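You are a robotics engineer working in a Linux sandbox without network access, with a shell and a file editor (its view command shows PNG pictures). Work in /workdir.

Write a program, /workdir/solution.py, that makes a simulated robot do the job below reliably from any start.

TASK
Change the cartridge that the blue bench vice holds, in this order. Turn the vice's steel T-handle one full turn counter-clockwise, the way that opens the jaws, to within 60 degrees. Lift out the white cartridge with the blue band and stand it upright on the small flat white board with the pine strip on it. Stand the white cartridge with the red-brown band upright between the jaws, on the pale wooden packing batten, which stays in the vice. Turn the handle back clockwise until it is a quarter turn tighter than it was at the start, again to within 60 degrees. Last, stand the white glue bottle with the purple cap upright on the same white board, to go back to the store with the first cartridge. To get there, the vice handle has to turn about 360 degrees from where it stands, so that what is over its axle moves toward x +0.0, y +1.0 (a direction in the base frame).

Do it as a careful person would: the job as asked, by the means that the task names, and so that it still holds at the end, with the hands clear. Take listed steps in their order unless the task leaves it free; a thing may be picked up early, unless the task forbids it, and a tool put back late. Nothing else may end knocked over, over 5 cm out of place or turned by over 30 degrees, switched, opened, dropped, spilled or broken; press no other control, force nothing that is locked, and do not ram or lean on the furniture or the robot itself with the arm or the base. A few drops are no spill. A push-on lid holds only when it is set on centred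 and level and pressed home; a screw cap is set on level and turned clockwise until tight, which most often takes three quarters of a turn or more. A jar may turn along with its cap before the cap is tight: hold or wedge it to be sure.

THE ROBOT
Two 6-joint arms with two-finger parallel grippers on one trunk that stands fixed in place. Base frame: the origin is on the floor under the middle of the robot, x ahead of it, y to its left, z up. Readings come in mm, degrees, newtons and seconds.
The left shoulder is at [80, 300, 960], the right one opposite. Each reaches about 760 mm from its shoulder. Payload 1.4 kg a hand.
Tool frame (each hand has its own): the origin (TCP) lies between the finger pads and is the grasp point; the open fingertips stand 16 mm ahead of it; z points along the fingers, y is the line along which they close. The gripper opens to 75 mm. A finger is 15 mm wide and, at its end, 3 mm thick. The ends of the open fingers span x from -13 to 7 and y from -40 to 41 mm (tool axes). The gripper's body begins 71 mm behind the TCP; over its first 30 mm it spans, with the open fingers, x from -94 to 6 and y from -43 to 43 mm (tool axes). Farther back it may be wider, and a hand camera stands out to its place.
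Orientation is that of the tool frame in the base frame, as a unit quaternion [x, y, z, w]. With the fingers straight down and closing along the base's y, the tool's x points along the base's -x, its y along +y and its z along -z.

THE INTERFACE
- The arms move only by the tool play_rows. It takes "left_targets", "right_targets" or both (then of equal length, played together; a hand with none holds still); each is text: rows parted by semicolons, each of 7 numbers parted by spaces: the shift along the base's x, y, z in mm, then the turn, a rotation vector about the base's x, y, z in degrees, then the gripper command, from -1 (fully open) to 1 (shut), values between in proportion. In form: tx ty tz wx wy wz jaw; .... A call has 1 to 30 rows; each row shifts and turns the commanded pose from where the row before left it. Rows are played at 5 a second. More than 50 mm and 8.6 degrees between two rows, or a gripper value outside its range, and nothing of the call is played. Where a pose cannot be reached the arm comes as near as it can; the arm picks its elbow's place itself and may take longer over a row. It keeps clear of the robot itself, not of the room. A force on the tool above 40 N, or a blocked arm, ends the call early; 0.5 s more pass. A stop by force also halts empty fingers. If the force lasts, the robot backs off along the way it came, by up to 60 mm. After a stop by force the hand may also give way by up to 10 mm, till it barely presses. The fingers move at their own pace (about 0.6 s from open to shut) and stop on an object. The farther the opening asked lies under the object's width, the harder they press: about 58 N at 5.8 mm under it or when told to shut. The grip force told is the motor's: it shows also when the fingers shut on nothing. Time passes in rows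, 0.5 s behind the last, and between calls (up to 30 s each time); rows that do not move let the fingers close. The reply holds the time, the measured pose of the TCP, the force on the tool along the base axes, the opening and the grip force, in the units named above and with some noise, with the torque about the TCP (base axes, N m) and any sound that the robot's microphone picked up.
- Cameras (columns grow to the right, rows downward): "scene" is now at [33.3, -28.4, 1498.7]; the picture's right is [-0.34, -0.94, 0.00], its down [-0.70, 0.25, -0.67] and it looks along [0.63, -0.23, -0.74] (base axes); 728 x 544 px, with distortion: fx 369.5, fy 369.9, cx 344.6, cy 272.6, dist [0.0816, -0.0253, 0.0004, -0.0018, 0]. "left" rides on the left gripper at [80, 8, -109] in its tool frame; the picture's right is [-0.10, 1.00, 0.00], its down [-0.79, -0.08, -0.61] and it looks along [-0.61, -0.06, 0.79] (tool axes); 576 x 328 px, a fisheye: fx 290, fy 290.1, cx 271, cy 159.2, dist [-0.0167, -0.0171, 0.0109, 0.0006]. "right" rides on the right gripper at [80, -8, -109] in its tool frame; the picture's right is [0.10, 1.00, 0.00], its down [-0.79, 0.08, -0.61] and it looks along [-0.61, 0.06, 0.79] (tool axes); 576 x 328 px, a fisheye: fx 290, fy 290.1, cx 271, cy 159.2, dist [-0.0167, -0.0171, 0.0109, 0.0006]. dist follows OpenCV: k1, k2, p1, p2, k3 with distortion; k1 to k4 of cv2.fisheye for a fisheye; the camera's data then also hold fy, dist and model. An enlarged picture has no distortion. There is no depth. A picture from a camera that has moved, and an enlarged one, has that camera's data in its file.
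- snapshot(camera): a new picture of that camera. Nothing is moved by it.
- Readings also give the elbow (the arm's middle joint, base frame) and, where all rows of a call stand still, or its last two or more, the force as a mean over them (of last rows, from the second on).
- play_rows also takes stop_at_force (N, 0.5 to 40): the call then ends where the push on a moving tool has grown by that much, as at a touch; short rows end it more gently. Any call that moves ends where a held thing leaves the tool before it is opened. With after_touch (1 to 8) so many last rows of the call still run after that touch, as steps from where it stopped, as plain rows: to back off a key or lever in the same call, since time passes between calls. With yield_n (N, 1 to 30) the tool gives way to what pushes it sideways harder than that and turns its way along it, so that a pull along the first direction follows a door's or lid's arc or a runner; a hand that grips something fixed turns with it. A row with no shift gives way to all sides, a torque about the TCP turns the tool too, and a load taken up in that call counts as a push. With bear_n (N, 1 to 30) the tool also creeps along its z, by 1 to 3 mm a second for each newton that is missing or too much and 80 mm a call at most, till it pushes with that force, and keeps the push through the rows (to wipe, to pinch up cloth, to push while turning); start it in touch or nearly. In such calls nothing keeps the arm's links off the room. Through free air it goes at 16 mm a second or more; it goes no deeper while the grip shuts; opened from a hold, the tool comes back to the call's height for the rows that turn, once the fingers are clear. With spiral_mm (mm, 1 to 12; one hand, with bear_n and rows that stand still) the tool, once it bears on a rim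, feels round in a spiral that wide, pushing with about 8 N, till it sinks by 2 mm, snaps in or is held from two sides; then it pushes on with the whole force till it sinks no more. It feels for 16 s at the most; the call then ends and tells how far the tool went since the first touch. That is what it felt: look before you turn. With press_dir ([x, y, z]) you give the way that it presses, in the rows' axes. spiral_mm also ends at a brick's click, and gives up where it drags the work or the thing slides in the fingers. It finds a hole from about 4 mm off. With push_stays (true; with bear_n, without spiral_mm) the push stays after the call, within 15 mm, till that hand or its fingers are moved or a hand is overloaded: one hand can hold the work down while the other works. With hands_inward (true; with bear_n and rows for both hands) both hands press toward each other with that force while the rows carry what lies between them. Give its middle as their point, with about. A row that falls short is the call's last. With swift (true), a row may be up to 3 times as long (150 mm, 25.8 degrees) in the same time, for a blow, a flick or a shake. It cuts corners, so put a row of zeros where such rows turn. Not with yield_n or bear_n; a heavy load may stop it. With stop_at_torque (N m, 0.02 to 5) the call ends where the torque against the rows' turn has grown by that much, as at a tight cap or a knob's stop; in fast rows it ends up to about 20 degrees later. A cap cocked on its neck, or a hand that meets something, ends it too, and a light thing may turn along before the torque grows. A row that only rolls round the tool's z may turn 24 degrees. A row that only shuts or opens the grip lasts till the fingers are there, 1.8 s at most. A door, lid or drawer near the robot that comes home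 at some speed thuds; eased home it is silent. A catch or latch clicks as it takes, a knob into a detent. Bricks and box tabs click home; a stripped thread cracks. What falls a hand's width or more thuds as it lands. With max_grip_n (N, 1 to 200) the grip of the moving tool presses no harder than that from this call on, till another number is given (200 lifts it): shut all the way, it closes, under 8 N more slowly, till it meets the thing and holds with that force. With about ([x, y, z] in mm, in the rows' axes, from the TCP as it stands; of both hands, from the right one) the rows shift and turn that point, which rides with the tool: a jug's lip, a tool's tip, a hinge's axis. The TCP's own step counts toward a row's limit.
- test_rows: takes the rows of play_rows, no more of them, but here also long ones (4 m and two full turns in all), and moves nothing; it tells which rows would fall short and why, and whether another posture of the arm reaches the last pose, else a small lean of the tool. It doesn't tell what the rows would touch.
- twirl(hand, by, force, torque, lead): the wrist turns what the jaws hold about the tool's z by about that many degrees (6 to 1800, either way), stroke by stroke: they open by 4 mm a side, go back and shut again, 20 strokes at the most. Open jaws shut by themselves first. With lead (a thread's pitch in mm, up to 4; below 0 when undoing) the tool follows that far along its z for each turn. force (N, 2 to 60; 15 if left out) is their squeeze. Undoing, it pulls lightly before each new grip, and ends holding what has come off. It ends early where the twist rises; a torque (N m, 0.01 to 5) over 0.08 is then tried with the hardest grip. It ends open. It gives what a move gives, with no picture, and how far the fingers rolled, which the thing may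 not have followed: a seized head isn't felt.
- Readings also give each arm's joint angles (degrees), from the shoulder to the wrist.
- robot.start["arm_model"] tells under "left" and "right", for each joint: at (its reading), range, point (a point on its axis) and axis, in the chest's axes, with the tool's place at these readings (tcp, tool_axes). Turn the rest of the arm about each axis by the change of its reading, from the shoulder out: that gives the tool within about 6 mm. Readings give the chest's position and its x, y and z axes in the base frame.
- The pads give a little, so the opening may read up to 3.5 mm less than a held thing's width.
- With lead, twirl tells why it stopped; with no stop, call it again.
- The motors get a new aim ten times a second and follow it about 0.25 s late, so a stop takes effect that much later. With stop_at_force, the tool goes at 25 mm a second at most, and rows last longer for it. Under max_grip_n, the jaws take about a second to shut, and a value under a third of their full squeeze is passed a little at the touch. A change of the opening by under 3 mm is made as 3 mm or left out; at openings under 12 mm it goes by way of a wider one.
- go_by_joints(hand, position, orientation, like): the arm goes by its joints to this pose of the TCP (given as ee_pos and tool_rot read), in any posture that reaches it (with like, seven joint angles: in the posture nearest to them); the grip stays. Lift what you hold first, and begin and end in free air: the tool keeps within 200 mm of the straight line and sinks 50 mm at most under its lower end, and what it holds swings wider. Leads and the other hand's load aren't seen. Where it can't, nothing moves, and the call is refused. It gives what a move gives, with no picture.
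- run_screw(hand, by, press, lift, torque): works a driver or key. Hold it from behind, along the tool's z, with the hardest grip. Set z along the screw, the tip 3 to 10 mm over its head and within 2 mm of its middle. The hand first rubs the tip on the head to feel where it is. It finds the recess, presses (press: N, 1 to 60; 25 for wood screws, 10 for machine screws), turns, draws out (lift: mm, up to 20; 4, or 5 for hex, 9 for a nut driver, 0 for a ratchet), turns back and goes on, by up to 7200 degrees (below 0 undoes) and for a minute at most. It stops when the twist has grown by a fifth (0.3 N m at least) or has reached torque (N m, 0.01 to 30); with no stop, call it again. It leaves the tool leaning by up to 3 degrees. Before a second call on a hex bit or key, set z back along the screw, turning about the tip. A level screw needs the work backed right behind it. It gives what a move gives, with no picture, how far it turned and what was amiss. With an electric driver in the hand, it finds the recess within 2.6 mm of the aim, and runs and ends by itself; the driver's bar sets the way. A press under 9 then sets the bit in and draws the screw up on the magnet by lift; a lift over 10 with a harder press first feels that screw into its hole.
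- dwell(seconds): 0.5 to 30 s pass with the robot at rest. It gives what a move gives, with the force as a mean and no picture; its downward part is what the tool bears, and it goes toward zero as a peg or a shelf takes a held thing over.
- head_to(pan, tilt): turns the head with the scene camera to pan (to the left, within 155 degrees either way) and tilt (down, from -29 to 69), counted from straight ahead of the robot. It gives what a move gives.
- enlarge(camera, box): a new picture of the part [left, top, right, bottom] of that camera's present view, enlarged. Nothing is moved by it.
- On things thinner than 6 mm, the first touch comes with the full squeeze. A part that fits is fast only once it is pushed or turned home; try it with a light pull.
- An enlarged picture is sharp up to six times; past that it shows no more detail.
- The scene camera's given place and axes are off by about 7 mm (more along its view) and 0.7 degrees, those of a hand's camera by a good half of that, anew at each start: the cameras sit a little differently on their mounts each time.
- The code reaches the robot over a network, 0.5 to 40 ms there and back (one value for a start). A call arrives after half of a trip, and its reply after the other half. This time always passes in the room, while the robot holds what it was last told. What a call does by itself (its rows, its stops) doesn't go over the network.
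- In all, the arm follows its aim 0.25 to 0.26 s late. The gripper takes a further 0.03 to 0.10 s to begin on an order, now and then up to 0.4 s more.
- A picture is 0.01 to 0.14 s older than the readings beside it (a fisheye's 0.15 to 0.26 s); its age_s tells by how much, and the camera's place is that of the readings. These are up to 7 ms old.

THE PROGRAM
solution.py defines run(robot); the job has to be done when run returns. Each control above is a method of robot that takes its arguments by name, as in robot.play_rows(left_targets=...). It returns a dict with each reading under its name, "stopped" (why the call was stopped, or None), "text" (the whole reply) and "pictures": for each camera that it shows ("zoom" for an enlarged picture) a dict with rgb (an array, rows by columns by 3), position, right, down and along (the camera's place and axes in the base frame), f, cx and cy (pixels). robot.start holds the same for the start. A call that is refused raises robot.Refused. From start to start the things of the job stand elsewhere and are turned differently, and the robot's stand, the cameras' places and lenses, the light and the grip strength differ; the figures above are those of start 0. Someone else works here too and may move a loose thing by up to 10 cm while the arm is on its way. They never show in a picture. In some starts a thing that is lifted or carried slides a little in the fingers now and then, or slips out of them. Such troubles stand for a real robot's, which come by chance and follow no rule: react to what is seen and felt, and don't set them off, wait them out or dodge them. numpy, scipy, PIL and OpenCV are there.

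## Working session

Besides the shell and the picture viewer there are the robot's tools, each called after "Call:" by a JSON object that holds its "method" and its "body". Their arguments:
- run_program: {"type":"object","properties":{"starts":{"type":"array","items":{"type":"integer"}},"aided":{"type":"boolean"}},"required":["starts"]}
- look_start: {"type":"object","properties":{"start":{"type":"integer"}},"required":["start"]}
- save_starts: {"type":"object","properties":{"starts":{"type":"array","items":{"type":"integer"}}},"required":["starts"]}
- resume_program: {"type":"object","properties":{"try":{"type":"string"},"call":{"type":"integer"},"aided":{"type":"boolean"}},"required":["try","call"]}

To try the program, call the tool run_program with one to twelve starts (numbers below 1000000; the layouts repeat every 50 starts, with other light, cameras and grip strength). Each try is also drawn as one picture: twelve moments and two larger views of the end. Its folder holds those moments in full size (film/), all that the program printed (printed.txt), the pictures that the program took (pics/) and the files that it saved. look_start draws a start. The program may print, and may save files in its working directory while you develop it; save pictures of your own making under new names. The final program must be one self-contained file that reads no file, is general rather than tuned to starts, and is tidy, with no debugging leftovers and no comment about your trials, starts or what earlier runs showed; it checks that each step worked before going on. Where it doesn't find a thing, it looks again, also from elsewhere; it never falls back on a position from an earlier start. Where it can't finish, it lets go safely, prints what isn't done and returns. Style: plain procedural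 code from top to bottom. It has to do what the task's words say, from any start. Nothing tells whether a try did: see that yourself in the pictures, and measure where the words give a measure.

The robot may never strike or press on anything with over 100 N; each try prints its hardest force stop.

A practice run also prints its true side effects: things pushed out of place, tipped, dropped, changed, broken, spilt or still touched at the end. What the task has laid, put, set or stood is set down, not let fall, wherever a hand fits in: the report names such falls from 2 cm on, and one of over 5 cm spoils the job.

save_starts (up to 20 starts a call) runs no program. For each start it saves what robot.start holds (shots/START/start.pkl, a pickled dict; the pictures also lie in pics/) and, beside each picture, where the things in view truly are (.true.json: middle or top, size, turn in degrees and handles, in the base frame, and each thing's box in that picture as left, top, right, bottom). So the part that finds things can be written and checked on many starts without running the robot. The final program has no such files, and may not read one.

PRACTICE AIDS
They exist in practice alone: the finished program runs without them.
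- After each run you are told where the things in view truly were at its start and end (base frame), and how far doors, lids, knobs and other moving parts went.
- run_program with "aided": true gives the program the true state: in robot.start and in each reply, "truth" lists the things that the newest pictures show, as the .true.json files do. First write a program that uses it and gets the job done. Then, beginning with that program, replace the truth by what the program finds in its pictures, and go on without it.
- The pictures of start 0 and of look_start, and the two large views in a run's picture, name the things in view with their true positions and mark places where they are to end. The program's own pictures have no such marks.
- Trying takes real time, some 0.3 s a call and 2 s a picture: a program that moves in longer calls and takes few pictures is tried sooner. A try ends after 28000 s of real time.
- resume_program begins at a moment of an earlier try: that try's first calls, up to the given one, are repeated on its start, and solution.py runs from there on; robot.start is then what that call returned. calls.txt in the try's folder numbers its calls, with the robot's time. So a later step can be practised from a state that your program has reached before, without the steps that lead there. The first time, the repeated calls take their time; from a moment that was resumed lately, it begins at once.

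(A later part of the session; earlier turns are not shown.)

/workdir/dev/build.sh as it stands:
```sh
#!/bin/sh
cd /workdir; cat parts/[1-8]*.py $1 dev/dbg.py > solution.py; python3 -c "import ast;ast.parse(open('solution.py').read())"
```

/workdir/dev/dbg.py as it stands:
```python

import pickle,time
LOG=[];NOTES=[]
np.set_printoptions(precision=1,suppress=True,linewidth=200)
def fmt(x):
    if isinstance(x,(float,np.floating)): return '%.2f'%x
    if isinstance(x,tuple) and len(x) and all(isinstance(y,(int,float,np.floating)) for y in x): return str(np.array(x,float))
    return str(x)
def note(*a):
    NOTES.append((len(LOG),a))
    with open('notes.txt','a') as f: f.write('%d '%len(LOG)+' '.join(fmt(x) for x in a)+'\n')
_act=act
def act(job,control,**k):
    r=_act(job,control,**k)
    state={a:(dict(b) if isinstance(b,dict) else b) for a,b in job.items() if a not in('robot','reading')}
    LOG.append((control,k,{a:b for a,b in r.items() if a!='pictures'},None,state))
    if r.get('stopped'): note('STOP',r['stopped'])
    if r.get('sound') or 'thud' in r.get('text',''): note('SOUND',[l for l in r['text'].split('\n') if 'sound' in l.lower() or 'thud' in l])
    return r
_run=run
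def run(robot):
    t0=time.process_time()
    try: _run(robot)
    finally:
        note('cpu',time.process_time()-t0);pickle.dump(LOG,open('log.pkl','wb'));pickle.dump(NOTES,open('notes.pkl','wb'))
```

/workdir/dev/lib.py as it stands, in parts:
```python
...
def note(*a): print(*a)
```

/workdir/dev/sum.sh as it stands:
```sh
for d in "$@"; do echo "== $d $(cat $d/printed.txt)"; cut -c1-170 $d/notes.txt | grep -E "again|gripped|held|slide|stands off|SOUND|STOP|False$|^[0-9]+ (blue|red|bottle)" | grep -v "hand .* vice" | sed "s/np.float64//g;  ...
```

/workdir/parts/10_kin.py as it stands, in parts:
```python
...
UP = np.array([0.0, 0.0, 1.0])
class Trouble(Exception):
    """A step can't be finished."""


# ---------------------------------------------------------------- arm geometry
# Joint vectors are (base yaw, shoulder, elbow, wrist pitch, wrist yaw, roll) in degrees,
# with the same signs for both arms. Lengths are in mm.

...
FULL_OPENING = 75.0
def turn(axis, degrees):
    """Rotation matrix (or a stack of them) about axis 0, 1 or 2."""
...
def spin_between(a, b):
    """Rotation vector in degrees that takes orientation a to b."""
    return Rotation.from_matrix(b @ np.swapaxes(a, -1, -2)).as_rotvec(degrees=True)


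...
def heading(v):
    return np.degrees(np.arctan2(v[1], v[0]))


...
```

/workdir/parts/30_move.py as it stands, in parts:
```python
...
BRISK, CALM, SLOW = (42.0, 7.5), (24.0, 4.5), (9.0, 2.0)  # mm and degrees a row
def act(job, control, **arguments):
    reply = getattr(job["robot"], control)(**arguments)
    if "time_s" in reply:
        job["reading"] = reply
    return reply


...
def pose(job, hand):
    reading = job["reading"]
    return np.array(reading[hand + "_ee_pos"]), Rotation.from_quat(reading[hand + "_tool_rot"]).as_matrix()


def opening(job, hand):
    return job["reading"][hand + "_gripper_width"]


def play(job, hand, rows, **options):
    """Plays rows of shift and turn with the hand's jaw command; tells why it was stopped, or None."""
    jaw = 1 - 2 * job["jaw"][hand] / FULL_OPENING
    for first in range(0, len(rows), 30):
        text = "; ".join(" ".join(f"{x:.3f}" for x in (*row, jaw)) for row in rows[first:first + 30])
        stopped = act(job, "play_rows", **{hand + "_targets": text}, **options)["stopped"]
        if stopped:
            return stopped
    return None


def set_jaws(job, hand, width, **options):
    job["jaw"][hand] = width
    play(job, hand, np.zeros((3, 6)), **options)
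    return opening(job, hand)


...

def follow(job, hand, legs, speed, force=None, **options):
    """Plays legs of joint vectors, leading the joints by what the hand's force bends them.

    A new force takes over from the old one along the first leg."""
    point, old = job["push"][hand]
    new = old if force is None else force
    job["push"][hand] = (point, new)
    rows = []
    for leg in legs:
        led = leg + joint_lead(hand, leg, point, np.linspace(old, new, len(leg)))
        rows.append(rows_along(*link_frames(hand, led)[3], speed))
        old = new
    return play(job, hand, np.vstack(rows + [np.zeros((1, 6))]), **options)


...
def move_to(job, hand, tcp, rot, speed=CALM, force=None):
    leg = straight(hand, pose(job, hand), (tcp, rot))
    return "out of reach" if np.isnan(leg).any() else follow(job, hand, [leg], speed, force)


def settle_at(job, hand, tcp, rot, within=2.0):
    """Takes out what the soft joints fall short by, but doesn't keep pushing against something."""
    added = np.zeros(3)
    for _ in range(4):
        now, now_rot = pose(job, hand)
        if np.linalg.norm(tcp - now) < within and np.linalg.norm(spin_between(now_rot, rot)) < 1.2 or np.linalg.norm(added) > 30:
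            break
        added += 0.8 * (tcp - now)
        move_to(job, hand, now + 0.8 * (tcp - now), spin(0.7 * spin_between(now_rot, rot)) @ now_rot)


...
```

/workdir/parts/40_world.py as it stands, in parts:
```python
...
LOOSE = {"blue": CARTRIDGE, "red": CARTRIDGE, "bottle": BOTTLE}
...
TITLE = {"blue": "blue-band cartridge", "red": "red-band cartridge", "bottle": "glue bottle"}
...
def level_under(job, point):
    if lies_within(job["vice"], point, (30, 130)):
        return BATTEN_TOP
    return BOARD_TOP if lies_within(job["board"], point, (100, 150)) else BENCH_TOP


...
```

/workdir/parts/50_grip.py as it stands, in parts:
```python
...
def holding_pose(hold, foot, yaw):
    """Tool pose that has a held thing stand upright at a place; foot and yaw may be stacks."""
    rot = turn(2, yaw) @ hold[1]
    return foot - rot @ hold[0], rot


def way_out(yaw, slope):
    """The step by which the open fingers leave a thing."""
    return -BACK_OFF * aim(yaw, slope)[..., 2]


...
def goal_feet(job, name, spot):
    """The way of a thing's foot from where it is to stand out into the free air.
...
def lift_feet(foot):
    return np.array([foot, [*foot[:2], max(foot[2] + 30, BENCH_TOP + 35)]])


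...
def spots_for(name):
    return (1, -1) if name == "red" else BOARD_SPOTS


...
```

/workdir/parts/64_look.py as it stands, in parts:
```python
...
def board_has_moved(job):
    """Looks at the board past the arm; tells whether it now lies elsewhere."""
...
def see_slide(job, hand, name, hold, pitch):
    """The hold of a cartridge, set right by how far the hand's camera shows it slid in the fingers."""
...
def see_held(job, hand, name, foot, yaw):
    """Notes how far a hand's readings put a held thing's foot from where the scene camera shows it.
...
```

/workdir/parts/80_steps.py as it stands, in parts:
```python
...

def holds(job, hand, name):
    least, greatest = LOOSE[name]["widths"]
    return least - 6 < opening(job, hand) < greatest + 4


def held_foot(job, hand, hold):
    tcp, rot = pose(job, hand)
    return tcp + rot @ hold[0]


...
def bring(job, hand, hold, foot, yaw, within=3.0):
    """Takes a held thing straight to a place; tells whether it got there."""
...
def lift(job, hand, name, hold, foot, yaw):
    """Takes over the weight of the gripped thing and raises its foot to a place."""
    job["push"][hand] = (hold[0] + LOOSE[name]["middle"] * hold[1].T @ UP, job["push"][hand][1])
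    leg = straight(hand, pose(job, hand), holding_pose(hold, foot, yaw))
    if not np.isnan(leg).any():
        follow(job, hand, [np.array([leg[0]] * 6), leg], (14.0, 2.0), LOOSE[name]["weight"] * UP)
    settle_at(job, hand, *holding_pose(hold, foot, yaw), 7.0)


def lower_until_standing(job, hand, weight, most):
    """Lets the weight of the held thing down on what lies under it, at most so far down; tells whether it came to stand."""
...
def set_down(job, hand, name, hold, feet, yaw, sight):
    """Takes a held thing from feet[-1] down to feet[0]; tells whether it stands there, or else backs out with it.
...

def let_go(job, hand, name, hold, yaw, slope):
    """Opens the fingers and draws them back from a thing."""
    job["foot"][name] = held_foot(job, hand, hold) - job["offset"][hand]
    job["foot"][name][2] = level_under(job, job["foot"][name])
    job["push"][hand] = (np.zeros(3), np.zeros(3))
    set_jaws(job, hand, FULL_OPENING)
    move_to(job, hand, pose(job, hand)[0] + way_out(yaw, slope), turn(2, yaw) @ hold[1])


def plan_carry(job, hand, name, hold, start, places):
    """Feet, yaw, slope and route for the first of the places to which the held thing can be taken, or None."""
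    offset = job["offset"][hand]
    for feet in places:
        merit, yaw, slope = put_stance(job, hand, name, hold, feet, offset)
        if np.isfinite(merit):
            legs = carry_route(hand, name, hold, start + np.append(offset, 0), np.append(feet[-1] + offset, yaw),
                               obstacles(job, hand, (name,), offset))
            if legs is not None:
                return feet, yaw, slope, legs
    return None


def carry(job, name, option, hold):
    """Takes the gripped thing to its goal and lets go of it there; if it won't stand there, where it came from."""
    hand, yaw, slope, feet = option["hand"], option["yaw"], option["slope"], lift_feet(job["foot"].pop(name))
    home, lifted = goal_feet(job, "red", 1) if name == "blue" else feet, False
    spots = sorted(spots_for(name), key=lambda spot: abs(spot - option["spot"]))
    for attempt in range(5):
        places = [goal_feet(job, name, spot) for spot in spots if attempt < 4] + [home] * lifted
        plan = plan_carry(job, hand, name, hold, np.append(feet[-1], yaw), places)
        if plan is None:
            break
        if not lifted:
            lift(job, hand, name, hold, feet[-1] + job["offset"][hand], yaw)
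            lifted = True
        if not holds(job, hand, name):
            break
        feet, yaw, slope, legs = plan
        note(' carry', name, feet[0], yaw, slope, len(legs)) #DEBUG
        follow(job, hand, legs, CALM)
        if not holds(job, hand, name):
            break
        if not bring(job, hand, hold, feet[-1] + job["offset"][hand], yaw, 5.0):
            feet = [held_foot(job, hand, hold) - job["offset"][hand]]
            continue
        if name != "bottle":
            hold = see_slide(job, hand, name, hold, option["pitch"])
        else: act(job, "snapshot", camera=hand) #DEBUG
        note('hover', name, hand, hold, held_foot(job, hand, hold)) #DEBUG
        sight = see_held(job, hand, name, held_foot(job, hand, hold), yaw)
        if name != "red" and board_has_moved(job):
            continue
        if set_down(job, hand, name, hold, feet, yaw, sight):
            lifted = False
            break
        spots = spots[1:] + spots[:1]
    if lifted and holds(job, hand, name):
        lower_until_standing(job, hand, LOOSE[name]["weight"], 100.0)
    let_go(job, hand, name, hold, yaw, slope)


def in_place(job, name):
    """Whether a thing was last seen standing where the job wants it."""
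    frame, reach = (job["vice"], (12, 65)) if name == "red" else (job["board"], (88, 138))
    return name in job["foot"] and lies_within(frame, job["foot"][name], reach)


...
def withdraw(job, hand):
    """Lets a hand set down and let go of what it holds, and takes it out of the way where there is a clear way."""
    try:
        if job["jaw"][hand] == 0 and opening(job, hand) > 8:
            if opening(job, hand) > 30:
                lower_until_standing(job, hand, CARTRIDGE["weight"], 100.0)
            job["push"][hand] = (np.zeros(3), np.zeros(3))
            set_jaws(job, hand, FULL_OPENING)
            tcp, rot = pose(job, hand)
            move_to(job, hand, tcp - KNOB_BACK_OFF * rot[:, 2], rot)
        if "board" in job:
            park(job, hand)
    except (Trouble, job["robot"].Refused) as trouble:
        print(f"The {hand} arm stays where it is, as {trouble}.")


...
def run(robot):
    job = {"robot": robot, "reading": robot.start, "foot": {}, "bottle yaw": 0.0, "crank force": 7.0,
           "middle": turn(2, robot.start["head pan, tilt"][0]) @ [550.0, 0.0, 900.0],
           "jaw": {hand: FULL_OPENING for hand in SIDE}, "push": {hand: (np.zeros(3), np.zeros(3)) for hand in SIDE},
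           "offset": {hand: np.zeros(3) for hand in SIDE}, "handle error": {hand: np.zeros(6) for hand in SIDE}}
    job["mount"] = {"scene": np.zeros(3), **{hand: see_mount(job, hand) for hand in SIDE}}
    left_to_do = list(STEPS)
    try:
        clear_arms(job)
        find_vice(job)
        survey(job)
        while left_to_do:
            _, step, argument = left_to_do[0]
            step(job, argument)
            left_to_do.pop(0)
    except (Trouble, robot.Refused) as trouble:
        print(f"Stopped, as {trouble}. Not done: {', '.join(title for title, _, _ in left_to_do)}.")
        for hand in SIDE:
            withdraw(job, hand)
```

```bash
cd /workdir; python3 - <<'E'
def sub(path,a,b):
    s=open(path).read(); assert s.count(a)==1,(path,a,s.count(a)); open(path,'w').write(s.replace(a,b))
K='parts/10_kin.py';M='parts/30_move.py';S='parts/80_steps.py'
sub(K,'''    """A step can't be finished."""
''','''    """A step can't be finished."""


class Slipped(Exception):
    """What a hand was carrying has left its fingers."""
''')
sub(M,'''def follow(job, hand, legs, speed, force=None, **options):
    """Plays legs of joint vectors, leading the joints by what the hand's force bends them.

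    A new force takes over from the old one along the first leg."""''','''def follow(job, hand, legs, speed, force=None):
    """Plays legs of joint vectors, leading the joints by what the hand's force bends them.

    A new force takes over from the old one along the first leg. A carrying move ends with a nudge up and back,
    which takes up the joints' friction."""''')
sub(M,'''    return play(job, hand, np.vstack(rows + [np.zeros((1, 6))]), **options)
''','''    if job["load"] and force is None:
        rows.append(np.outer([10.0, -10.0], np.append(UP, np.zeros(3))))
    stopped = play(job, hand, np.vstack(rows + [np.zeros((1, 6))]))
    if job["load"] and not holds(job, hand, job["load"]):
        raise Slipped
    return stopped
''')
sub(M,'''def play(job, hand, rows, **options):''','''def holds(job, hand, name):
    least, greatest = LOOSE[name]["widths"]
    return least - 6 < opening(job, hand) < greatest + 4


def play(job, hand, rows):''')
sub(M,'''**{hand + "_targets": text}, **options)''','''**{hand + "_targets": text})''')
sub(M,'''def set_jaws(job, hand, width, **options):''','''def set_jaws(job, hand, width):''')
sub(M,'''np.zeros((3, 6)), **options)''','''np.zeros((3, 6)))''')
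sub(M,'''but doesn't keep pushing against something."""
    added = np.zeros(3)
    for _ in range(4):
        now, now_rot = pose(job, hand)
        if np.linalg.norm(tcp - now) < within and np.linalg.norm(spin_between(now_rot, rot)) < 1.2 or np.linalg.norm(added) > 30:
            break
''','''but doesn't keep pushing down or sideways against something."""
    added = np.zeros(3)
    for _ in range(4):
        now, now_rot = pose(job, hand)
        there = np.linalg.norm(tcp - now) < within and np.linalg.norm(spin_between(now_rot, rot)) < 1.2
        if there or np.linalg.norm(np.minimum(added, [np.inf, np.inf, 0])) > 30:
            break
''')
sub(S,'''def holds(job, hand, name):
    least, greatest = LOOSE[name]["widths"]
    return least - 6 < opening(job, hand) < greatest + 4


''','')
sub(S,'''    """Takes over the weight of the gripped thing and raises its foot to a place."""''','''    """Takes over the weight of the gripped thing and raises its foot to a place; tells whether it got there."""''')
sub(S,'''    settle_at(job, hand, *holding_pose(hold, foot, yaw), 7.0)
''','''    settle_at(job, hand, *holding_pose(hold, foot, yaw), 7.0)
    note('   lifted', held_foot(job, hand, hold) - foot) #DEBUG
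    return np.linalg.norm(held_foot(job, hand, hold) - foot) < 15
''')
s=open(S).read();i=s.index('def let_go(');j=s.index('def plan_carry(')
s=s[:i]+'''def held_yaw(job, hand, hold):
    return heading((pose(job, hand)[1] @ hold[1].T)[:, 0])


def let_go(job, hand, name, hold, slope):
    """Opens the fingers and draws them back from a thing."""
    yaw = held_yaw(job, hand, hold)
    job["foot"][name] = held_foot(job, hand, hold) - job["offset"][hand]
    job["foot"][name][2] = level_under(job, job["foot"][name])
    job["push"][hand] = (np.zeros(3), np.zeros(3))
    set_jaws(job, hand, FULL_OPENING)
    move_to(job, hand, pose(job, hand)[0] + way_out(yaw, slope), turn(2, yaw) @ hold[1])


'''+s[j:]
i=s.index('def carry(');j=s.index('def in_place(')
s=s[:i]+'''def carry(job, name, option, hold):
    """Takes the gripped thing to its goal and lets go of it there; if it won't stand there, where it came from."""
    hand, slope, feet = option["hand"], option["slope"], lift_feet(job["foot"].pop(name))
    home, standing = goal_feet(job, "red", 1) if name == "blue" else feet, True
    spots = sorted(spots_for(name), key=lambda spot: abs(spot - option["spot"]))
    start, job["load"] = np.append(feet[-1], option["yaw"]), name
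    try:
        for attempt in range(6):
            places = [goal_feet(job, name, spot) for spot in spots if attempt < 4] + [home] * (not standing)
            plan = plan_carry(job, hand, name, hold, start, places)
            if plan is None:
                break
            standing = False
            if not lift(job, hand, name, hold, start[:3] + job["offset"][hand], start[3]):
                continue
            feet, yaw, slope, legs = plan
            note(' carry', name, feet[0], yaw, slope, len(legs)) #DEBUG
            if not follow(job, hand, legs, CALM) and bring(job, hand, hold, feet[-1] + job["offset"][hand], yaw, 5.0):
                if name != "bottle":
                    hold = see_slide(job, hand, name, hold, option["pitch"])
                else: act(job, "snapshot", camera=hand) #DEBUG
                note('hover', name, hand, hold, held_foot(job, hand, hold)) #DEBUG
                sight = see_held(job, hand, name, held_foot(job, hand, hold), yaw)
                if name == "red" or not board_has_moved(job):
                    standing = set_down(job, hand, name, hold, feet, yaw, sight)
                    if standing:
                        break
                    spots = spots[1:] + spots[:1]
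            start = np.append(held_foot(job, hand, hold) - job["offset"][hand], held_yaw(job, hand, hold))
            start[2] = max(start[2], feet[-1][2])
    except Slipped:
        print(f"The {TITLE[name]} has slipped out of the fingers.")
        standing = opening(job, hand) < 8
    job["load"] = None
    if not standing:
        lower_until_standing(job, hand, LOOSE[name]["weight"], 100.0)
    let_go(job, hand, name, hold, slope)


'''+s[j:]
open(S,'w').write(s)
sub(S,'''"foot": {}, "bottle yaw": 0.0,''','''"foot": {}, "load": None, "bottle yaw": 0.0,''')
sub(S,'''    try:
        if job["jaw"][hand] == 0 and opening(job, hand) > 8:''','''    job["load"] = None
    try:
        if job["jaw"][hand] == 0 and opening(job, hand) > 8:''')
E
sh dev/build.sh; python3 -c "import solution"; sed -i 's/stands off|/stands off|lifted|/' dev/sum.sh
```

```text
(no output)
```

Call:
{"method": "run_program", "body": {"starts": [2,8,9,10,11,12,15,16]}}

```text
start 2: the program ran to its end; ended at 664 s after 421 calls; force stops 0; side effects: none; picture: runs/014_start2/film.png
truly, at the start (base frame, mm): vice handle middle [574.0, -218.0, 777.0], turned to 720.0 degrees (shut 0.0, open 4900.0); silicone cartridge middle [672.0, -91.0, 940.0], turned 45.0 degrees; cleated board middle [720.0, 157.0, 868.0], turned 135.0 degrees; adhesive cartridge middle [395.0, 293.0, 977.0], turned 66.0 degrees; pale batten middle [687.0, -105.0, 808.0], turned 45.0 degrees; glue bottle middle [539.0, 284.0, 947.0], turned -101.0 degrees; vice jaw middle [659.0, -133.0, 813.0], slid to 6.0 (shut -2.0, open 55.0); pine cleat middle [720.0, 157.0, 886.0], turned 135.0 degrees
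truly, at the end (base frame, mm): vice handle middle [574.0, -218.0, 777.0], turned to 803.5 degrees (shut 0.0, open 4900.0); silicone cartridge middle [681.0, 115.0, 994.0], turned 75.0 degrees; cleated board middle [720.0, 157.0, 868.0], turned 135.0 degrees; adhesive cartridge middle [675.0, -93.0, 940.0], turned 15.0 degrees; pale batten middle [687.0, -105.0, 808.0], turned 45.0 degrees; glue bottle middle [594.0, 185.0, 964.0], turned 142.0 degrees
truly, parts that move: vice handle turns from 0 (shut) to 4900 (open) degrees: 720 at the start, 367.9 to 803.5 on the way, 803.5 at the end; vice jaw slides from -2 (shut) to 55 (open) mm: 6 at the start, 2.1 to 6.9 on the way, 6.9 at the end; left cleat screw slides from -1 (shut) to 27 (open) mm: 26 at the start, 26 to 26 on the way, 26 at the end; back right carcass screw slides from -1 (shut) to 23 (open) mm: 0 at the start, 0 to 0 on the way, 0 at the end; front right carcass screw slides from -1 (shut) to 23 (open) mm: 0 at the start, 0 to 0 on the way, 0 at the end

start 8: the program ran to its end; ended at 434 s after 274 calls; force stops 0; side effects: none; picture: runs/014_start8/film.png
truly, at the start (base frame, mm): vice handle middle [251.0, -510.0, 777.0], turned to 720.0 degrees (shut 0.0, open 4900.0); silicone cartridge middle [412.0, -490.0, 940.0], turned 0.0 degrees; cleated board middle [574.0, -450.0, 868.0], turned 90.0 degrees; adhesive cartridge middle [532.0, -76.0, 977.0], turned 73.0 degrees; pale batten middle [411.0, -510.0, 808.0], turned 0.0 degrees; glue bottle middle [554.0, -167.0, 947.0], turned -90.0 degrees; vice jaw middle [372.0, -510.0, 813.0], slid to 6.0 (shut -2.0, open 55.0); pine cleat middle [574.0, -450.0, 886.0], turned 90.0 degrees; worktop end piece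 middle [624.0, -700.0, 914.0], turned 0.0 degrees
truly, at the end (base frame, mm): vice handle middle [252.0, -510.0, 777.0], turned to 808.2 degrees (shut 0.0, open 4900.0); silicone cartridge middle [512.0, -504.0, 994.0], turned 4.0 degrees; cleated board middle [574.0, -450.0, 868.0], turned 90.0 degrees; adhesive cartridge middle [412.0, -497.0, 940.0], turned 90.0 degrees; pale batten middle [412.0, -510.0, 808.0], turned 0.0 degrees; glue bottle middle [498.0, -344.0, 964.0], turned -112.0 degrees
truly, parts that move: vice handle turns from 0 (shut) to 4900 (open) degrees: 720 at the start, 353.6 to 808.2 on the way, 808.2 at the end; vice jaw slides from -2 (shut) to 55 (open) mm: 6 at the start, 1.9 to 7 on the way, 7 at the end; left cleat screw slides from -1 (shut) to 27 (open) mm: 26 at the start, 26 to 26 on the way, 26 at the end; right cleat screw slides from -1 (shut) to 27 (open) mm: 26 at the start, 26 to 26 on the way, 26 at the end; back right carcass screw slides from -1 (shut) to 23 (open) mm: 0 at the start, 0 to 0 on the way, 0 at the end; front right carcass screw slides from -1 (shut) to 23 (open) mm: 0 at the start, 0 to 0 on the way, 0 at the end

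start 9: the program ran to its end; ended at 422 s after 268 calls; force stops 0; side effects: none; picture: runs/014_start9/film.png
truly, at the start (base frame, mm): vice handle middle [251.0, -510.0, 777.0], turned to 720.0 degrees (shut 0.0, open 4900.0); silicone cartridge middle [412.0, -490.0, 940.0], turned 0.0 degrees; cleated board middle [620.0, -332.0, 868.0], turned 90.0 degrees; adhesive cartridge middle [492.0, -56.0, 977.0], turned -176.0 degrees; pale batten middle [411.0, -510.0, 808.0], turned 0.0 degrees; glue bottle middle [485.0, -133.0, 947.0], turned 147.0 degrees; vice jaw middle [372.0, -510.0, 813.0], slid to 6.0 (shut -2.0, open 55.0)
truly, at the end (base frame, mm): vice handle middle [252.0, -510.0, 777.0], turned to 808.2 degrees (shut 0.0, open 4900.0); silicone cartridge middle [560.0, -332.0, 994.0], turned 9.0 degrees; cleated board middle [620.0, -332.0, 868.0], turned 90.0 degrees; adhesive cartridge middle [412.0, -500.0, 940.0], turned 90.0 degrees; pale batten middle [412.0, -510.0, 808.0], turned 0.0 degrees; glue bottle middle [555.0, -223.0, 964.0], turned 149.0 degrees
truly, parts that move: vice handle turns from 0 (shut) to 4900 (open) degrees: 720 at the start, 344.1 to 808.2 on the way, 808.2 at the end; vice jaw slides from -2 (shut) to 55 (open) mm: 6 at the start, 1.8 to 7 on the way, 7 at the end; right cleat screw slides from -1 (shut) to 27 (open) mm: 26 at the start, 26 to 26 on the way, 26 at the end; left cleat screw slides from -1 (shut) to 27 (open) mm: 26 at the start, 26 to 26 on the way, 26 at the end; back right carcass screw slides from -1 (shut) to 23 (open) mm: 0 at the start, 0 to 0 on the way, 0 at the end; front right carcass screw slides from -1 (shut) to 23 (open) mm: 0 at the start, 0 to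 0 on the way, 0 at the end

start 10: the program ran to its end; ended at 437 s after 273 calls; force stops 0; side effects: none; picture: runs/014_start10/film.png
truly, at the start (base frame, mm): vice handle middle [301.0, -510.0, 777.0], turned to 720.0 degrees (shut 0.0, open 4900.0); silicone cartridge middle [462.0, -490.0, 940.0], turned 0.0 degrees; cleated board middle [670.0, -330.0, 868.0], turned 90.0 degrees; adhesive cartridge middle [527.0, -56.0, 977.0], turned 115.0 degrees; pale batten middle [461.0, -510.0, 808.0], turned 0.0 degrees; glue bottle middle [626.0, -41.0, 947.0], turned 1.0 degrees; vice jaw middle [422.0, -510.0, 813.0], slid to 6.0 (shut -2.0, open 55.0)
truly, at the end (base frame, mm): vice handle middle [302.0, -510.0, 777.0], turned to 805.6 degrees (shut 0.0, open 4900.0); silicone cartridge middle [601.0, -432.0, 994.0], turned 1.0 degrees; cleated board middle [670.0, -330.0, 868.0], turned 90.0 degrees; adhesive cartridge middle [462.0, -500.0, 940.0], turned 90.0 degrees; pale batten middle [462.0, -510.0, 808.0], turned 0.0 degrees; glue bottle middle [602.0, -275.0, 964.0], turned -7.0 degrees
truly, parts that move: vice handle turns from 0 (shut) to 4900 (open) degrees: 720 at the start, 358.1 to 805.6 on the way, 805.6 at the end; vice jaw slides from -2 (shut) to 55 (open) mm: 6 at the start, 2 to 7 on the way, 7 at the end; back right carcass screw slides from -1 (shut) to 23 (open) mm: 0 at the start, 0 to 0 on the way, 0 at the end; front right carcass screw slides from -1 (shut) to 23 (open) mm: 0 at the start, 0 to 0 on the way, 0 at the end; right cleat screw slides from -1 (shut) to 27 (open) mm: 26 at the start, 26 to 26 on the way, 26 at the end; left cleat screw slides from -1 (shut) to 27 (open) mm: 26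 at the start, 26 to 26 on the way, 26 at the end

start 11: the program ran to its end; ended at 475 s after 288 calls; force stops 0; side effects: none; picture: runs/014_start11/film.png
truly, at the start (base frame, mm): vice handle middle [503.0, -148.0, 777.0], turned to 720.0 degrees (shut 0.0, open 4900.0); silicone cartridge middle [602.0, -20.0, 940.0], turned 45.0 degrees; cleated board middle [694.0, 129.0, 868.0], turned 135.0 degrees; adhesive cartridge middle [383.0, 311.0, 977.0], turned 159.0 degrees; pale batten middle [616.0, -35.0, 808.0], turned 45.0 degrees; glue bottle middle [478.0, 221.0, 947.0], turned 178.0 degrees; vice jaw middle [588.0, -62.0, 813.0], slid to 6.0 (shut -2.0, open 55.0); pine cleat middle [694.0, 129.0, 886.0], turned 135.0 degrees
truly, at the end (base frame, mm): vice handle middle [504.0, -147.0, 777.0], turned to 802.7 degrees (shut 0.0, open 4900.0); silicone cartridge middle [655.0, 85.0, 994.0], turned 76.0 degrees; cleated board middle [694.0, 129.0, 868.0], turned 135.0 degrees; adhesive cartridge middle [612.0, -29.0, 940.0], turned 165.0 degrees; pale batten middle [616.0, -34.0, 808.0], turned 45.0 degrees; glue bottle middle [573.0, 155.0, 965.0], turned 146.0 degrees
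truly, parts that move: vice handle turns from 0 (shut) to 4900 (open) degrees: 720 at the start, 360.9 to 802.7 on the way, 802.7 at the end; vice jaw slides from -2 (shut) to 55 (open) mm: 6 at the start, 2 to 6.9 on the way, 6.9 at the end; back right carcass screw slides from -1 (shut) to 23 (open) mm: 0 at the start, 0 to 0 on the way, 0 at the end; left cleat screw slides from -1 (shut) to 27 (open) mm: 26 at the start, 26 to 26 on the way, 26 at the end; front right carcass screw slides from -1 (shut) to 23 (open) mm: 0 at the start, 0 to 0 on the way, 0 at the end; right cleat screw slides from -1 (shut) to 27 (open) mm: 26 at the start, 26 to 26 on the way, 26 at the end
The blue-band cartridge has slipped out of the fingers.

start 12: the program ran to its end; ended at 439 s after 283 calls; force stops 0; side effects: none; picture: runs/014_start12/film.png
truly, at the start (base frame, mm): vice handle middle [301.0, -510.0, 777.0], turned to 720.0 degrees (shut 0.0, open 4900.0); silicone cartridge middle [462.0, -490.0, 940.0], turned 0.0 degrees; cleated board middle [670.0, -345.0, 868.0], turned 90.0 degrees; adhesive cartridge middle [530.0, -55.0, 977.0], turned 96.0 degrees; pale batten middle [461.0, -510.0, 808.0], turned 0.0 degrees; glue bottle middle [643.0, -135.0, 947.0], turned -12.0 degrees; vice jaw middle [422.0, -510.0, 813.0], slid to 6.0 (shut -2.0, open 55.0)
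truly, at the end (base frame, mm): vice handle middle [302.0, -510.0, 777.0], turned to 805.3 degrees (shut 0.0, open 4900.0); silicone cartridge middle [606.0, -396.0, 994.0], turned 11.0 degrees; cleated board middle [670.0, -345.0, 868.0], turned 90.0 degrees; adhesive cartridge middle [462.0, -498.0, 940.0], turned 60.0 degrees; pale batten middle [462.0, -510.0, 808.0], turned 0.0 degrees; glue bottle middle [595.0, -246.0, 964.0], turned 5.0 degrees
truly, parts that move: vice handle turns from 0 (shut) to 4900 (open) degrees: 720 at the start, 353.1 to 805.3 on the way, 805.3 at the end; vice jaw slides from -2 (shut) to 55 (open) mm: 6 at the start, 1.9 to 6.9 on the way, 6.9 at the end; left cleat screw slides from -1 (shut) to 27 (open) mm: 26 at the start, 26 to 26 on the way, 26 at the end; back right carcass screw slides from -1 (shut) to 23 (open) mm: 0 at the start, 0 to 0 on the way, 0 at the end; front right carcass screw slides from -1 (shut) to 23 (open) mm: 0 at the start, 0 to 0 on the way, 0 at the end; right cleat screw slides from -1 (shut) to 27 (open) mm: 26 at the start, 26 to 26 on the way, 26 at the end
The blue-band cartridge has slipped out of the fingers.

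start 15: the program ran to its end; ended at 391 s after 238 calls; force stops 0; side effects: none; picture: runs/014_start15/film.png
truly, at the start (base frame, mm): vice handle middle [574.0, -218.0, 777.0], turned to 720.0 degrees (shut 0.0, open 4900.0); silicone cartridge middle [672.0, -91.0, 940.0], turned 45.0 degrees; cleated board middle [764.0, 57.0, 868.0], turned 135.0 degrees; adhesive cartridge middle [464.0, 256.0, 977.0], turned 124.0 degrees; pale batten middle [687.0, -105.0, 808.0], turned 45.0 degrees; glue bottle middle [592.0, 244.0, 947.0], turned 46.0 degrees; vice jaw middle [659.0, -133.0, 813.0], slid to 6.0 (shut -2.0, open 55.0); front right carcass screw middle [791.0, 409.0, 1023.0], slid to 0.0 (shut -1.0, open 23.0)
truly, at the end (base frame, mm): vice handle middle [574.0, -218.0, 777.0], turned to 805.5 degrees (shut 0.0, open 4900.0); silicone cartridge middle [651.0, 90.0, 995.0], turned 39.0 degrees; cleated board middle [764.0, 57.0, 868.0], turned 135.0 degrees; adhesive cartridge middle [681.0, -98.0, 940.0], turned 75.0 degrees; pale batten middle [687.0, -105.0, 808.0], turned 45.0 degrees; glue bottle middle [592.0, 244.0, 947.0], turned 46.0 degrees
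truly, parts that move: vice handle turns from 0 (shut) to 4900 (open) degrees: 720 at the start, 358.4 to 805.5 on the way, 805.5 at the end; vice jaw slides from -2 (shut) to 55 (open) mm: 6 at the start, 2 to 6.9 on the way, 6.9 at the end; front right carcass screw slides from -1 (shut) to 23 (open) mm: 0 at the start, 0 to 0 on the way, 0 at the end; left cleat screw slides from -1 (shut) to 27 (open) mm: 26 at the start, 26 to 26 on the way, 26 at the end; right cleat screw slides from -1 (shut) to 27 (open) mm: 26 at the start, 26 to 26 on the way, 26 at the end; back right carcass screw slides from -1 (shut) to 23 (open) mm: 0 at the start, 0 to 0 on the way, 0 at the end
Stopped, as no hand can take the glue bottle to its place. Not done: standing the glue bottle on the board, making sure that all still stands in its place.

start 16: the program ran to its end; ended at 498 s after 289 calls; force stops 0; side effects: none; picture: runs/014_start16/film.png
truly, at the start (base frame, mm): vice handle middle [574.0, -148.0, 777.0], turned to 720.0 degrees (shut 0.0, open 4900.0); silicone cartridge middle [672.0, -20.0, 940.0], turned 45.0 degrees; cleated board middle [718.0, 229.0, 868.0], turned 135.0 degrees; adhesive cartridge middle [478.0, 338.0, 977.0], turned -22.0 degrees; pale batten middle [687.0, -35.0, 808.0], turned 45.0 degrees; glue bottle middle [530.0, 425.0, 947.0], turned 114.0 degrees; vice jaw middle [659.0, -62.0, 813.0], slid to 6.0 (shut -2.0, open 55.0); pine cleat middle [718.0, 229.0, 886.0], turned 135.0 degrees
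truly, at the end (base frame, mm): vice handle middle [574.0, -147.0, 777.0], turned to 804.0 degrees (shut 0.0, open 4900.0); silicone cartridge middle [672.0, 186.0, 994.0], turned 77.0 degrees; cleated board middle [718.0, 229.0, 868.0], turned 135.0 degrees; adhesive cartridge middle [682.0, -28.0, 940.0], turned -75.0 degrees; pale batten middle [687.0, -34.0, 808.0], turned 45.0 degrees; glue bottle middle [599.0, 253.0, 965.0], turned 119.0 degrees
truly, parts that move: vice handle turns from 0 (shut) to 4900 (open) degrees: 720 at the start, 363.1 to 804 on the way, 804 at the end; vice jaw slides from -2 (shut) to 55 (open) mm: 6 at the start, 2 to 6.9 on the way, 6.9 at the end; right cleat screw slides from -1 (shut) to 27 (open) mm: 26 at the start, 26 to 26 on the way, 26 at the end; back right carcass screw slides from -1 (shut) to 23 (open) mm: 0 at the start, 0 to 0 on the way, 0 at the end; front right carcass screw slides from -1 (shut) to 23 (open) mm: 0 at the start, 0 to 0 on the way, 0 at the end; left cleat screw slides from -1 (shut) to 27 (open) mm: 26 at the start, 26 to 26 on the way, 26 at the end
```

```bash
cd /workdir && ls && ls parts dev && wc -l parts/*.py && cat parts/50_grip.py
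```

```text
dev
parts
pics
runs
shots
solution.py
start0
v
dev:
P4.pkl
base.py
build.sh
calls.py
cam.py
cam_part.py
dbg.py
e1.py
e2.py
e3.py
e4.py
e5.py
e6.py
e7.py
gaps.py
handfit0.pkl
handfit1.pkl
k0.py
kin.py
lib.py
mont.py
mounts.pkl
runs.py
runs2.py
s1.py
s2.py
s3.py
s4.py
s5.py
s6.py
shape.py
sight.pkl
sum.sh
t1.py
t10.py
t11.py
t12.py
t2.py
t20.py
t21.py
t22.py
t23.py
t24.py
t3.py
t4.py
t5.py
t6.py
t7.py
t8.py
t9.py
tags.py
truthjob.py
v1.py
v10.py
v11.py
v12.py
v13.py
v14.py
v15.py
v2.py
v3.py
v4.py
v5.py
v6.py
v7.py
v8.py
v9.py

parts:
10_kin.py
20_plan.py
30_move.py
40_world.py
50_grip.py
60_fit.py
62_models.py
64_look.py
70_handle.py
80_steps.py
  122 parts/10_kin.py
  101 parts/20_plan.py
  139 parts/30_move.py
   79 parts/40_world.py
  144 parts/50_grip.py
  148 parts/60_fit.py
   53 parts/62_models.py
  303 parts/64_look.py
  167 parts/70_handle.py
  263 parts/80_steps.py
 1519 total

# ---------------------------------------------------------------- choosing grips
# A hold is the foot of a thing in the tool frame and the orientation of the tool that, at yaw 0, keeps the thing upright.

BACK_OFF = 85.0
BOARD_SPOTS = (-105.0, -55.0, 0.0, 55.0, 105.0)


def planned_hold(name, pitch):
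    rot = aim(0.0, pitch)
    return LOOSE[name]["pinch"] - LOOSE[name]["grip"] * rot.T @ UP, rot


def holding_pose(hold, foot, yaw):
    """Tool pose that has a held thing stand upright at a place; foot and yaw may be stacks."""
    rot = turn(2, yaw) @ hold[1]
    return foot - rot @ hold[0], rot


def way_out(yaw, slope):
    """The step by which the open fingers leave a thing."""
    return -BACK_OFF * aim(yaw, slope)[..., 2]


def best_stance(hand, hold, feet, blockers, wanted_yaw, askew_cost):
    """(merit, yaw, slope of the way out) for a hand that comes to a thing at feet[0] and moves it through the other feet.

    It costs merit to point across the wanted yaw, or to carry with the arm almost stretched."""
    direct, pitch = heading(feet[0] - arm_base(hand)), round(np.degrees(np.arcsin(-hold[1][2, 2])))
    yaws = direct + np.arange(-75.0, 76.0, 7.5)
    held = np.array([solve_joints(hand, *holding_pose(hold, foot, yaws)) for foot in feet])
    best, in_reach = (-np.inf, direct, pitch), joint_room(held).min(0) > 0
    if not in_reach.any():
        return best
    yaws, held = yaws[in_reach], held[:, in_reach]
    room = clearance(hand, held.reshape(-1, 6), blockers, 60.0).reshape(len(feet), -1).min(0)
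    merit = np.minimum(room, 4 * joint_room(held).min(0))
    cost = askew_cost * np.minimum(np.abs(wrap(yaws - wanted_yaw, 180)) / 45, 1) ** 2 + 0.06 * np.abs(yaws - direct)
    cost += 0.5 * np.maximum(62 - held[..., 2].min(0), 0)
    tcp, rot = holding_pose(hold, feet[0], yaws)
    for slope in {0, pitch, pitch + 25}:
        out = np.array([solve_joints(hand, tcp + share * way_out(yaws, slope), rot) for share in (0, 0.33, 0.67, 1)])
        room = clearance(hand, out.reshape(-1, 6), blockers, FULL_OPENING).reshape(4, -1).min(0)
        total = np.minimum(np.minimum(merit, room), 4 * joint_room(out).min(0))
        total = np.where(total > 4, np.minimum(total, 35 + 0.1 * total) - cost - 0.08 * abs(slope - pitch), -np.inf)
        best = max(best, (total.max(), yaws[total.argmax()], slope))
    return best


def goal_feet(job, name, spot):
    """The way of a thing's foot from where it is to stand out into the free air.

    The spot is a distance along the board, or for the red cartridge the end of the vice's slot by which it comes in."""
    if name == "red":
        frame, slide = job["vice"], BATTEN_TOP + 17
        way = [(-1, 12 * spot, BATTEN_TOP), (-2, 12 * spot, slide), (-2, 80 * spot, slide), (-2, 108 * spot, slide),
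               (-4, 128 * spot, slide), (-4, 128 * spot, BENCH_TOP + 40)]
    else:
        frame, across = job["board"], -68 if name == "bottle" else -62
        way = [(across, spot, BOARD_TOP), (across, spot, BOARD_TOP + 45)]
    return frame[0] + np.array(way) @ frame[1].T


def lift_feet(foot):
    return np.array([foot, [*foot[:2], max(foot[2] + 30, BENCH_TOP + 35)]])


def put_stance(job, hand, name, hold, feet, offset=np.zeros(3)):
    """The best stance in which to set a thing down, its merit capped by the room between it and the other things."""
    others = [rod for other, foot in job["foot"].items() if other != name for rod in thing_rods(other, foot)]
    free = min([distance_to(rod, feet + 50 * UP).min() - LOOSE[name]["radius"] for rod in others] + [99])
    if free < 10:
        return -np.inf, 0.0, 0.0
    merit, yaw, slope = best_stance(hand, hold, feet + offset, obstacles(job, hand, (name,), offset),
                                    heading(job["board"][1][:, 1]), 5.0 * (name == "bottle"))
    return min(merit, free), yaw, slope


def spots_for(name):
    return (1, -1) if name == "red" else BOARD_SPOTS


def grip_options(job, name):
    """Ways to move a thing from where it stands to its goal, the best first."""
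    options = []
    for hand in SIDE:
        blockers = obstacles(job, hand, (name,))
        for pitch in LOOSE[name]["pitches"]:
            hold = planned_hold(name, pitch)
            take = best_stance(hand, hold, lift_feet(job["foot"][name]), blockers, job["bottle yaw"], 18.0 * (name == "bottle"))
            for spot in spots_for(name) if np.isfinite(take[0]) else ():
                put = put_stance(job, hand, name, hold, goal_feet(job, name, spot))[0]
                merit = min(take[0], put) + 0.1 * (take[0] + put) - 0.1 * abs(pitch - 20)
                if np.isfinite(merit):
                    options.append(dict(merit=merit, hand=hand, pitch=pitch, yaw=take[1], slope=take[2], spot=spot))
    return sorted(options, key=lambda option: -option["merit"])


def choose_option(job, name, failed):
    """The best way to move a thing, if possible unlike those that failed.

    The blue cartridge goes where it leaves the later steps room."""
    options, best, tried = grip_options(job, name), (-np.inf, None), set()
    options = [option for option in options if (option["hand"], option["pitch"]) not in failed] or options
    for option in options:
        if option["spot"] in tried or option["merit"] <= best[0]:
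            continue
        tried.add(option["spot"])
        merit, later = option["merit"], {**job, "foot": dict(job["foot"])}
        later["foot"][name] = goal_feet(job, name, option["spot"])[0]
        for following in ("red", "bottle") if name == "blue" else ():
            if following in job["foot"]:
                merit = min(merit, 8 + max([next_one["merit"] for next_one in grip_options(later, following)] + [-60]))
                later["foot"][following] = goal_feet(job, "red", 1)[0]
        best = max(best, (merit, option), key=lambda pair: pair[0])
    if best[1] is None:
        raise Trouble(f"no hand can take the {TITLE[name]} to its place")
    return best[1]


def carry_route(hand, name, hold, start, goal, blockers):
    """Legs of joint vectors that carry an upright thing; start and goal are (x, y, z of its foot, yaw)."""
    size = LOOSE[name]
    load = [(*(hold[0] + z * hold[1].T @ UP), size["radius"] + 2)
            for z in np.arange(size["radius"] - 3, size["height"] - 15, 30.0)]

    def to_joints(states):
        return solve_joints(hand, *holding_pose(hold, states[:, :3], states[:, 3]))

    def room(states):
        q = to_joints(states)
        return np.minimum(clearance(hand, q, blockers, size["widths"][1], load), 8 * joint_room(q))

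    step = np.array([10.0, 10.0, 7.0, 3.0])
    rng = np.random.default_rng(2)
    goal = np.append(goal[:3], start[3] + wrap(goal[3] - start[3]))
    for margin, spread in ((28.0, 1.0), (18.0, 1.6), (10.0, 2.4)):
        samples = start + rng.uniform(-0.1, 1.1, (400, 1)) * (goal - start)
        samples += rng.normal(size=(400, 4)) * rng.uniform(0.2, spread, (400, 1)) * [90, 90, 0, 20]
        samples[:, 2] = BENCH_TOP + 45 + rng.exponential(30 * spread ** 2, 400)
        corners = find_route(start, goal, samples, step, room, margin)
        if corners is not None:
            return [to_joints(blend(a, b, step)) for a, b in zip(corners, corners[1:])]
    return None
```

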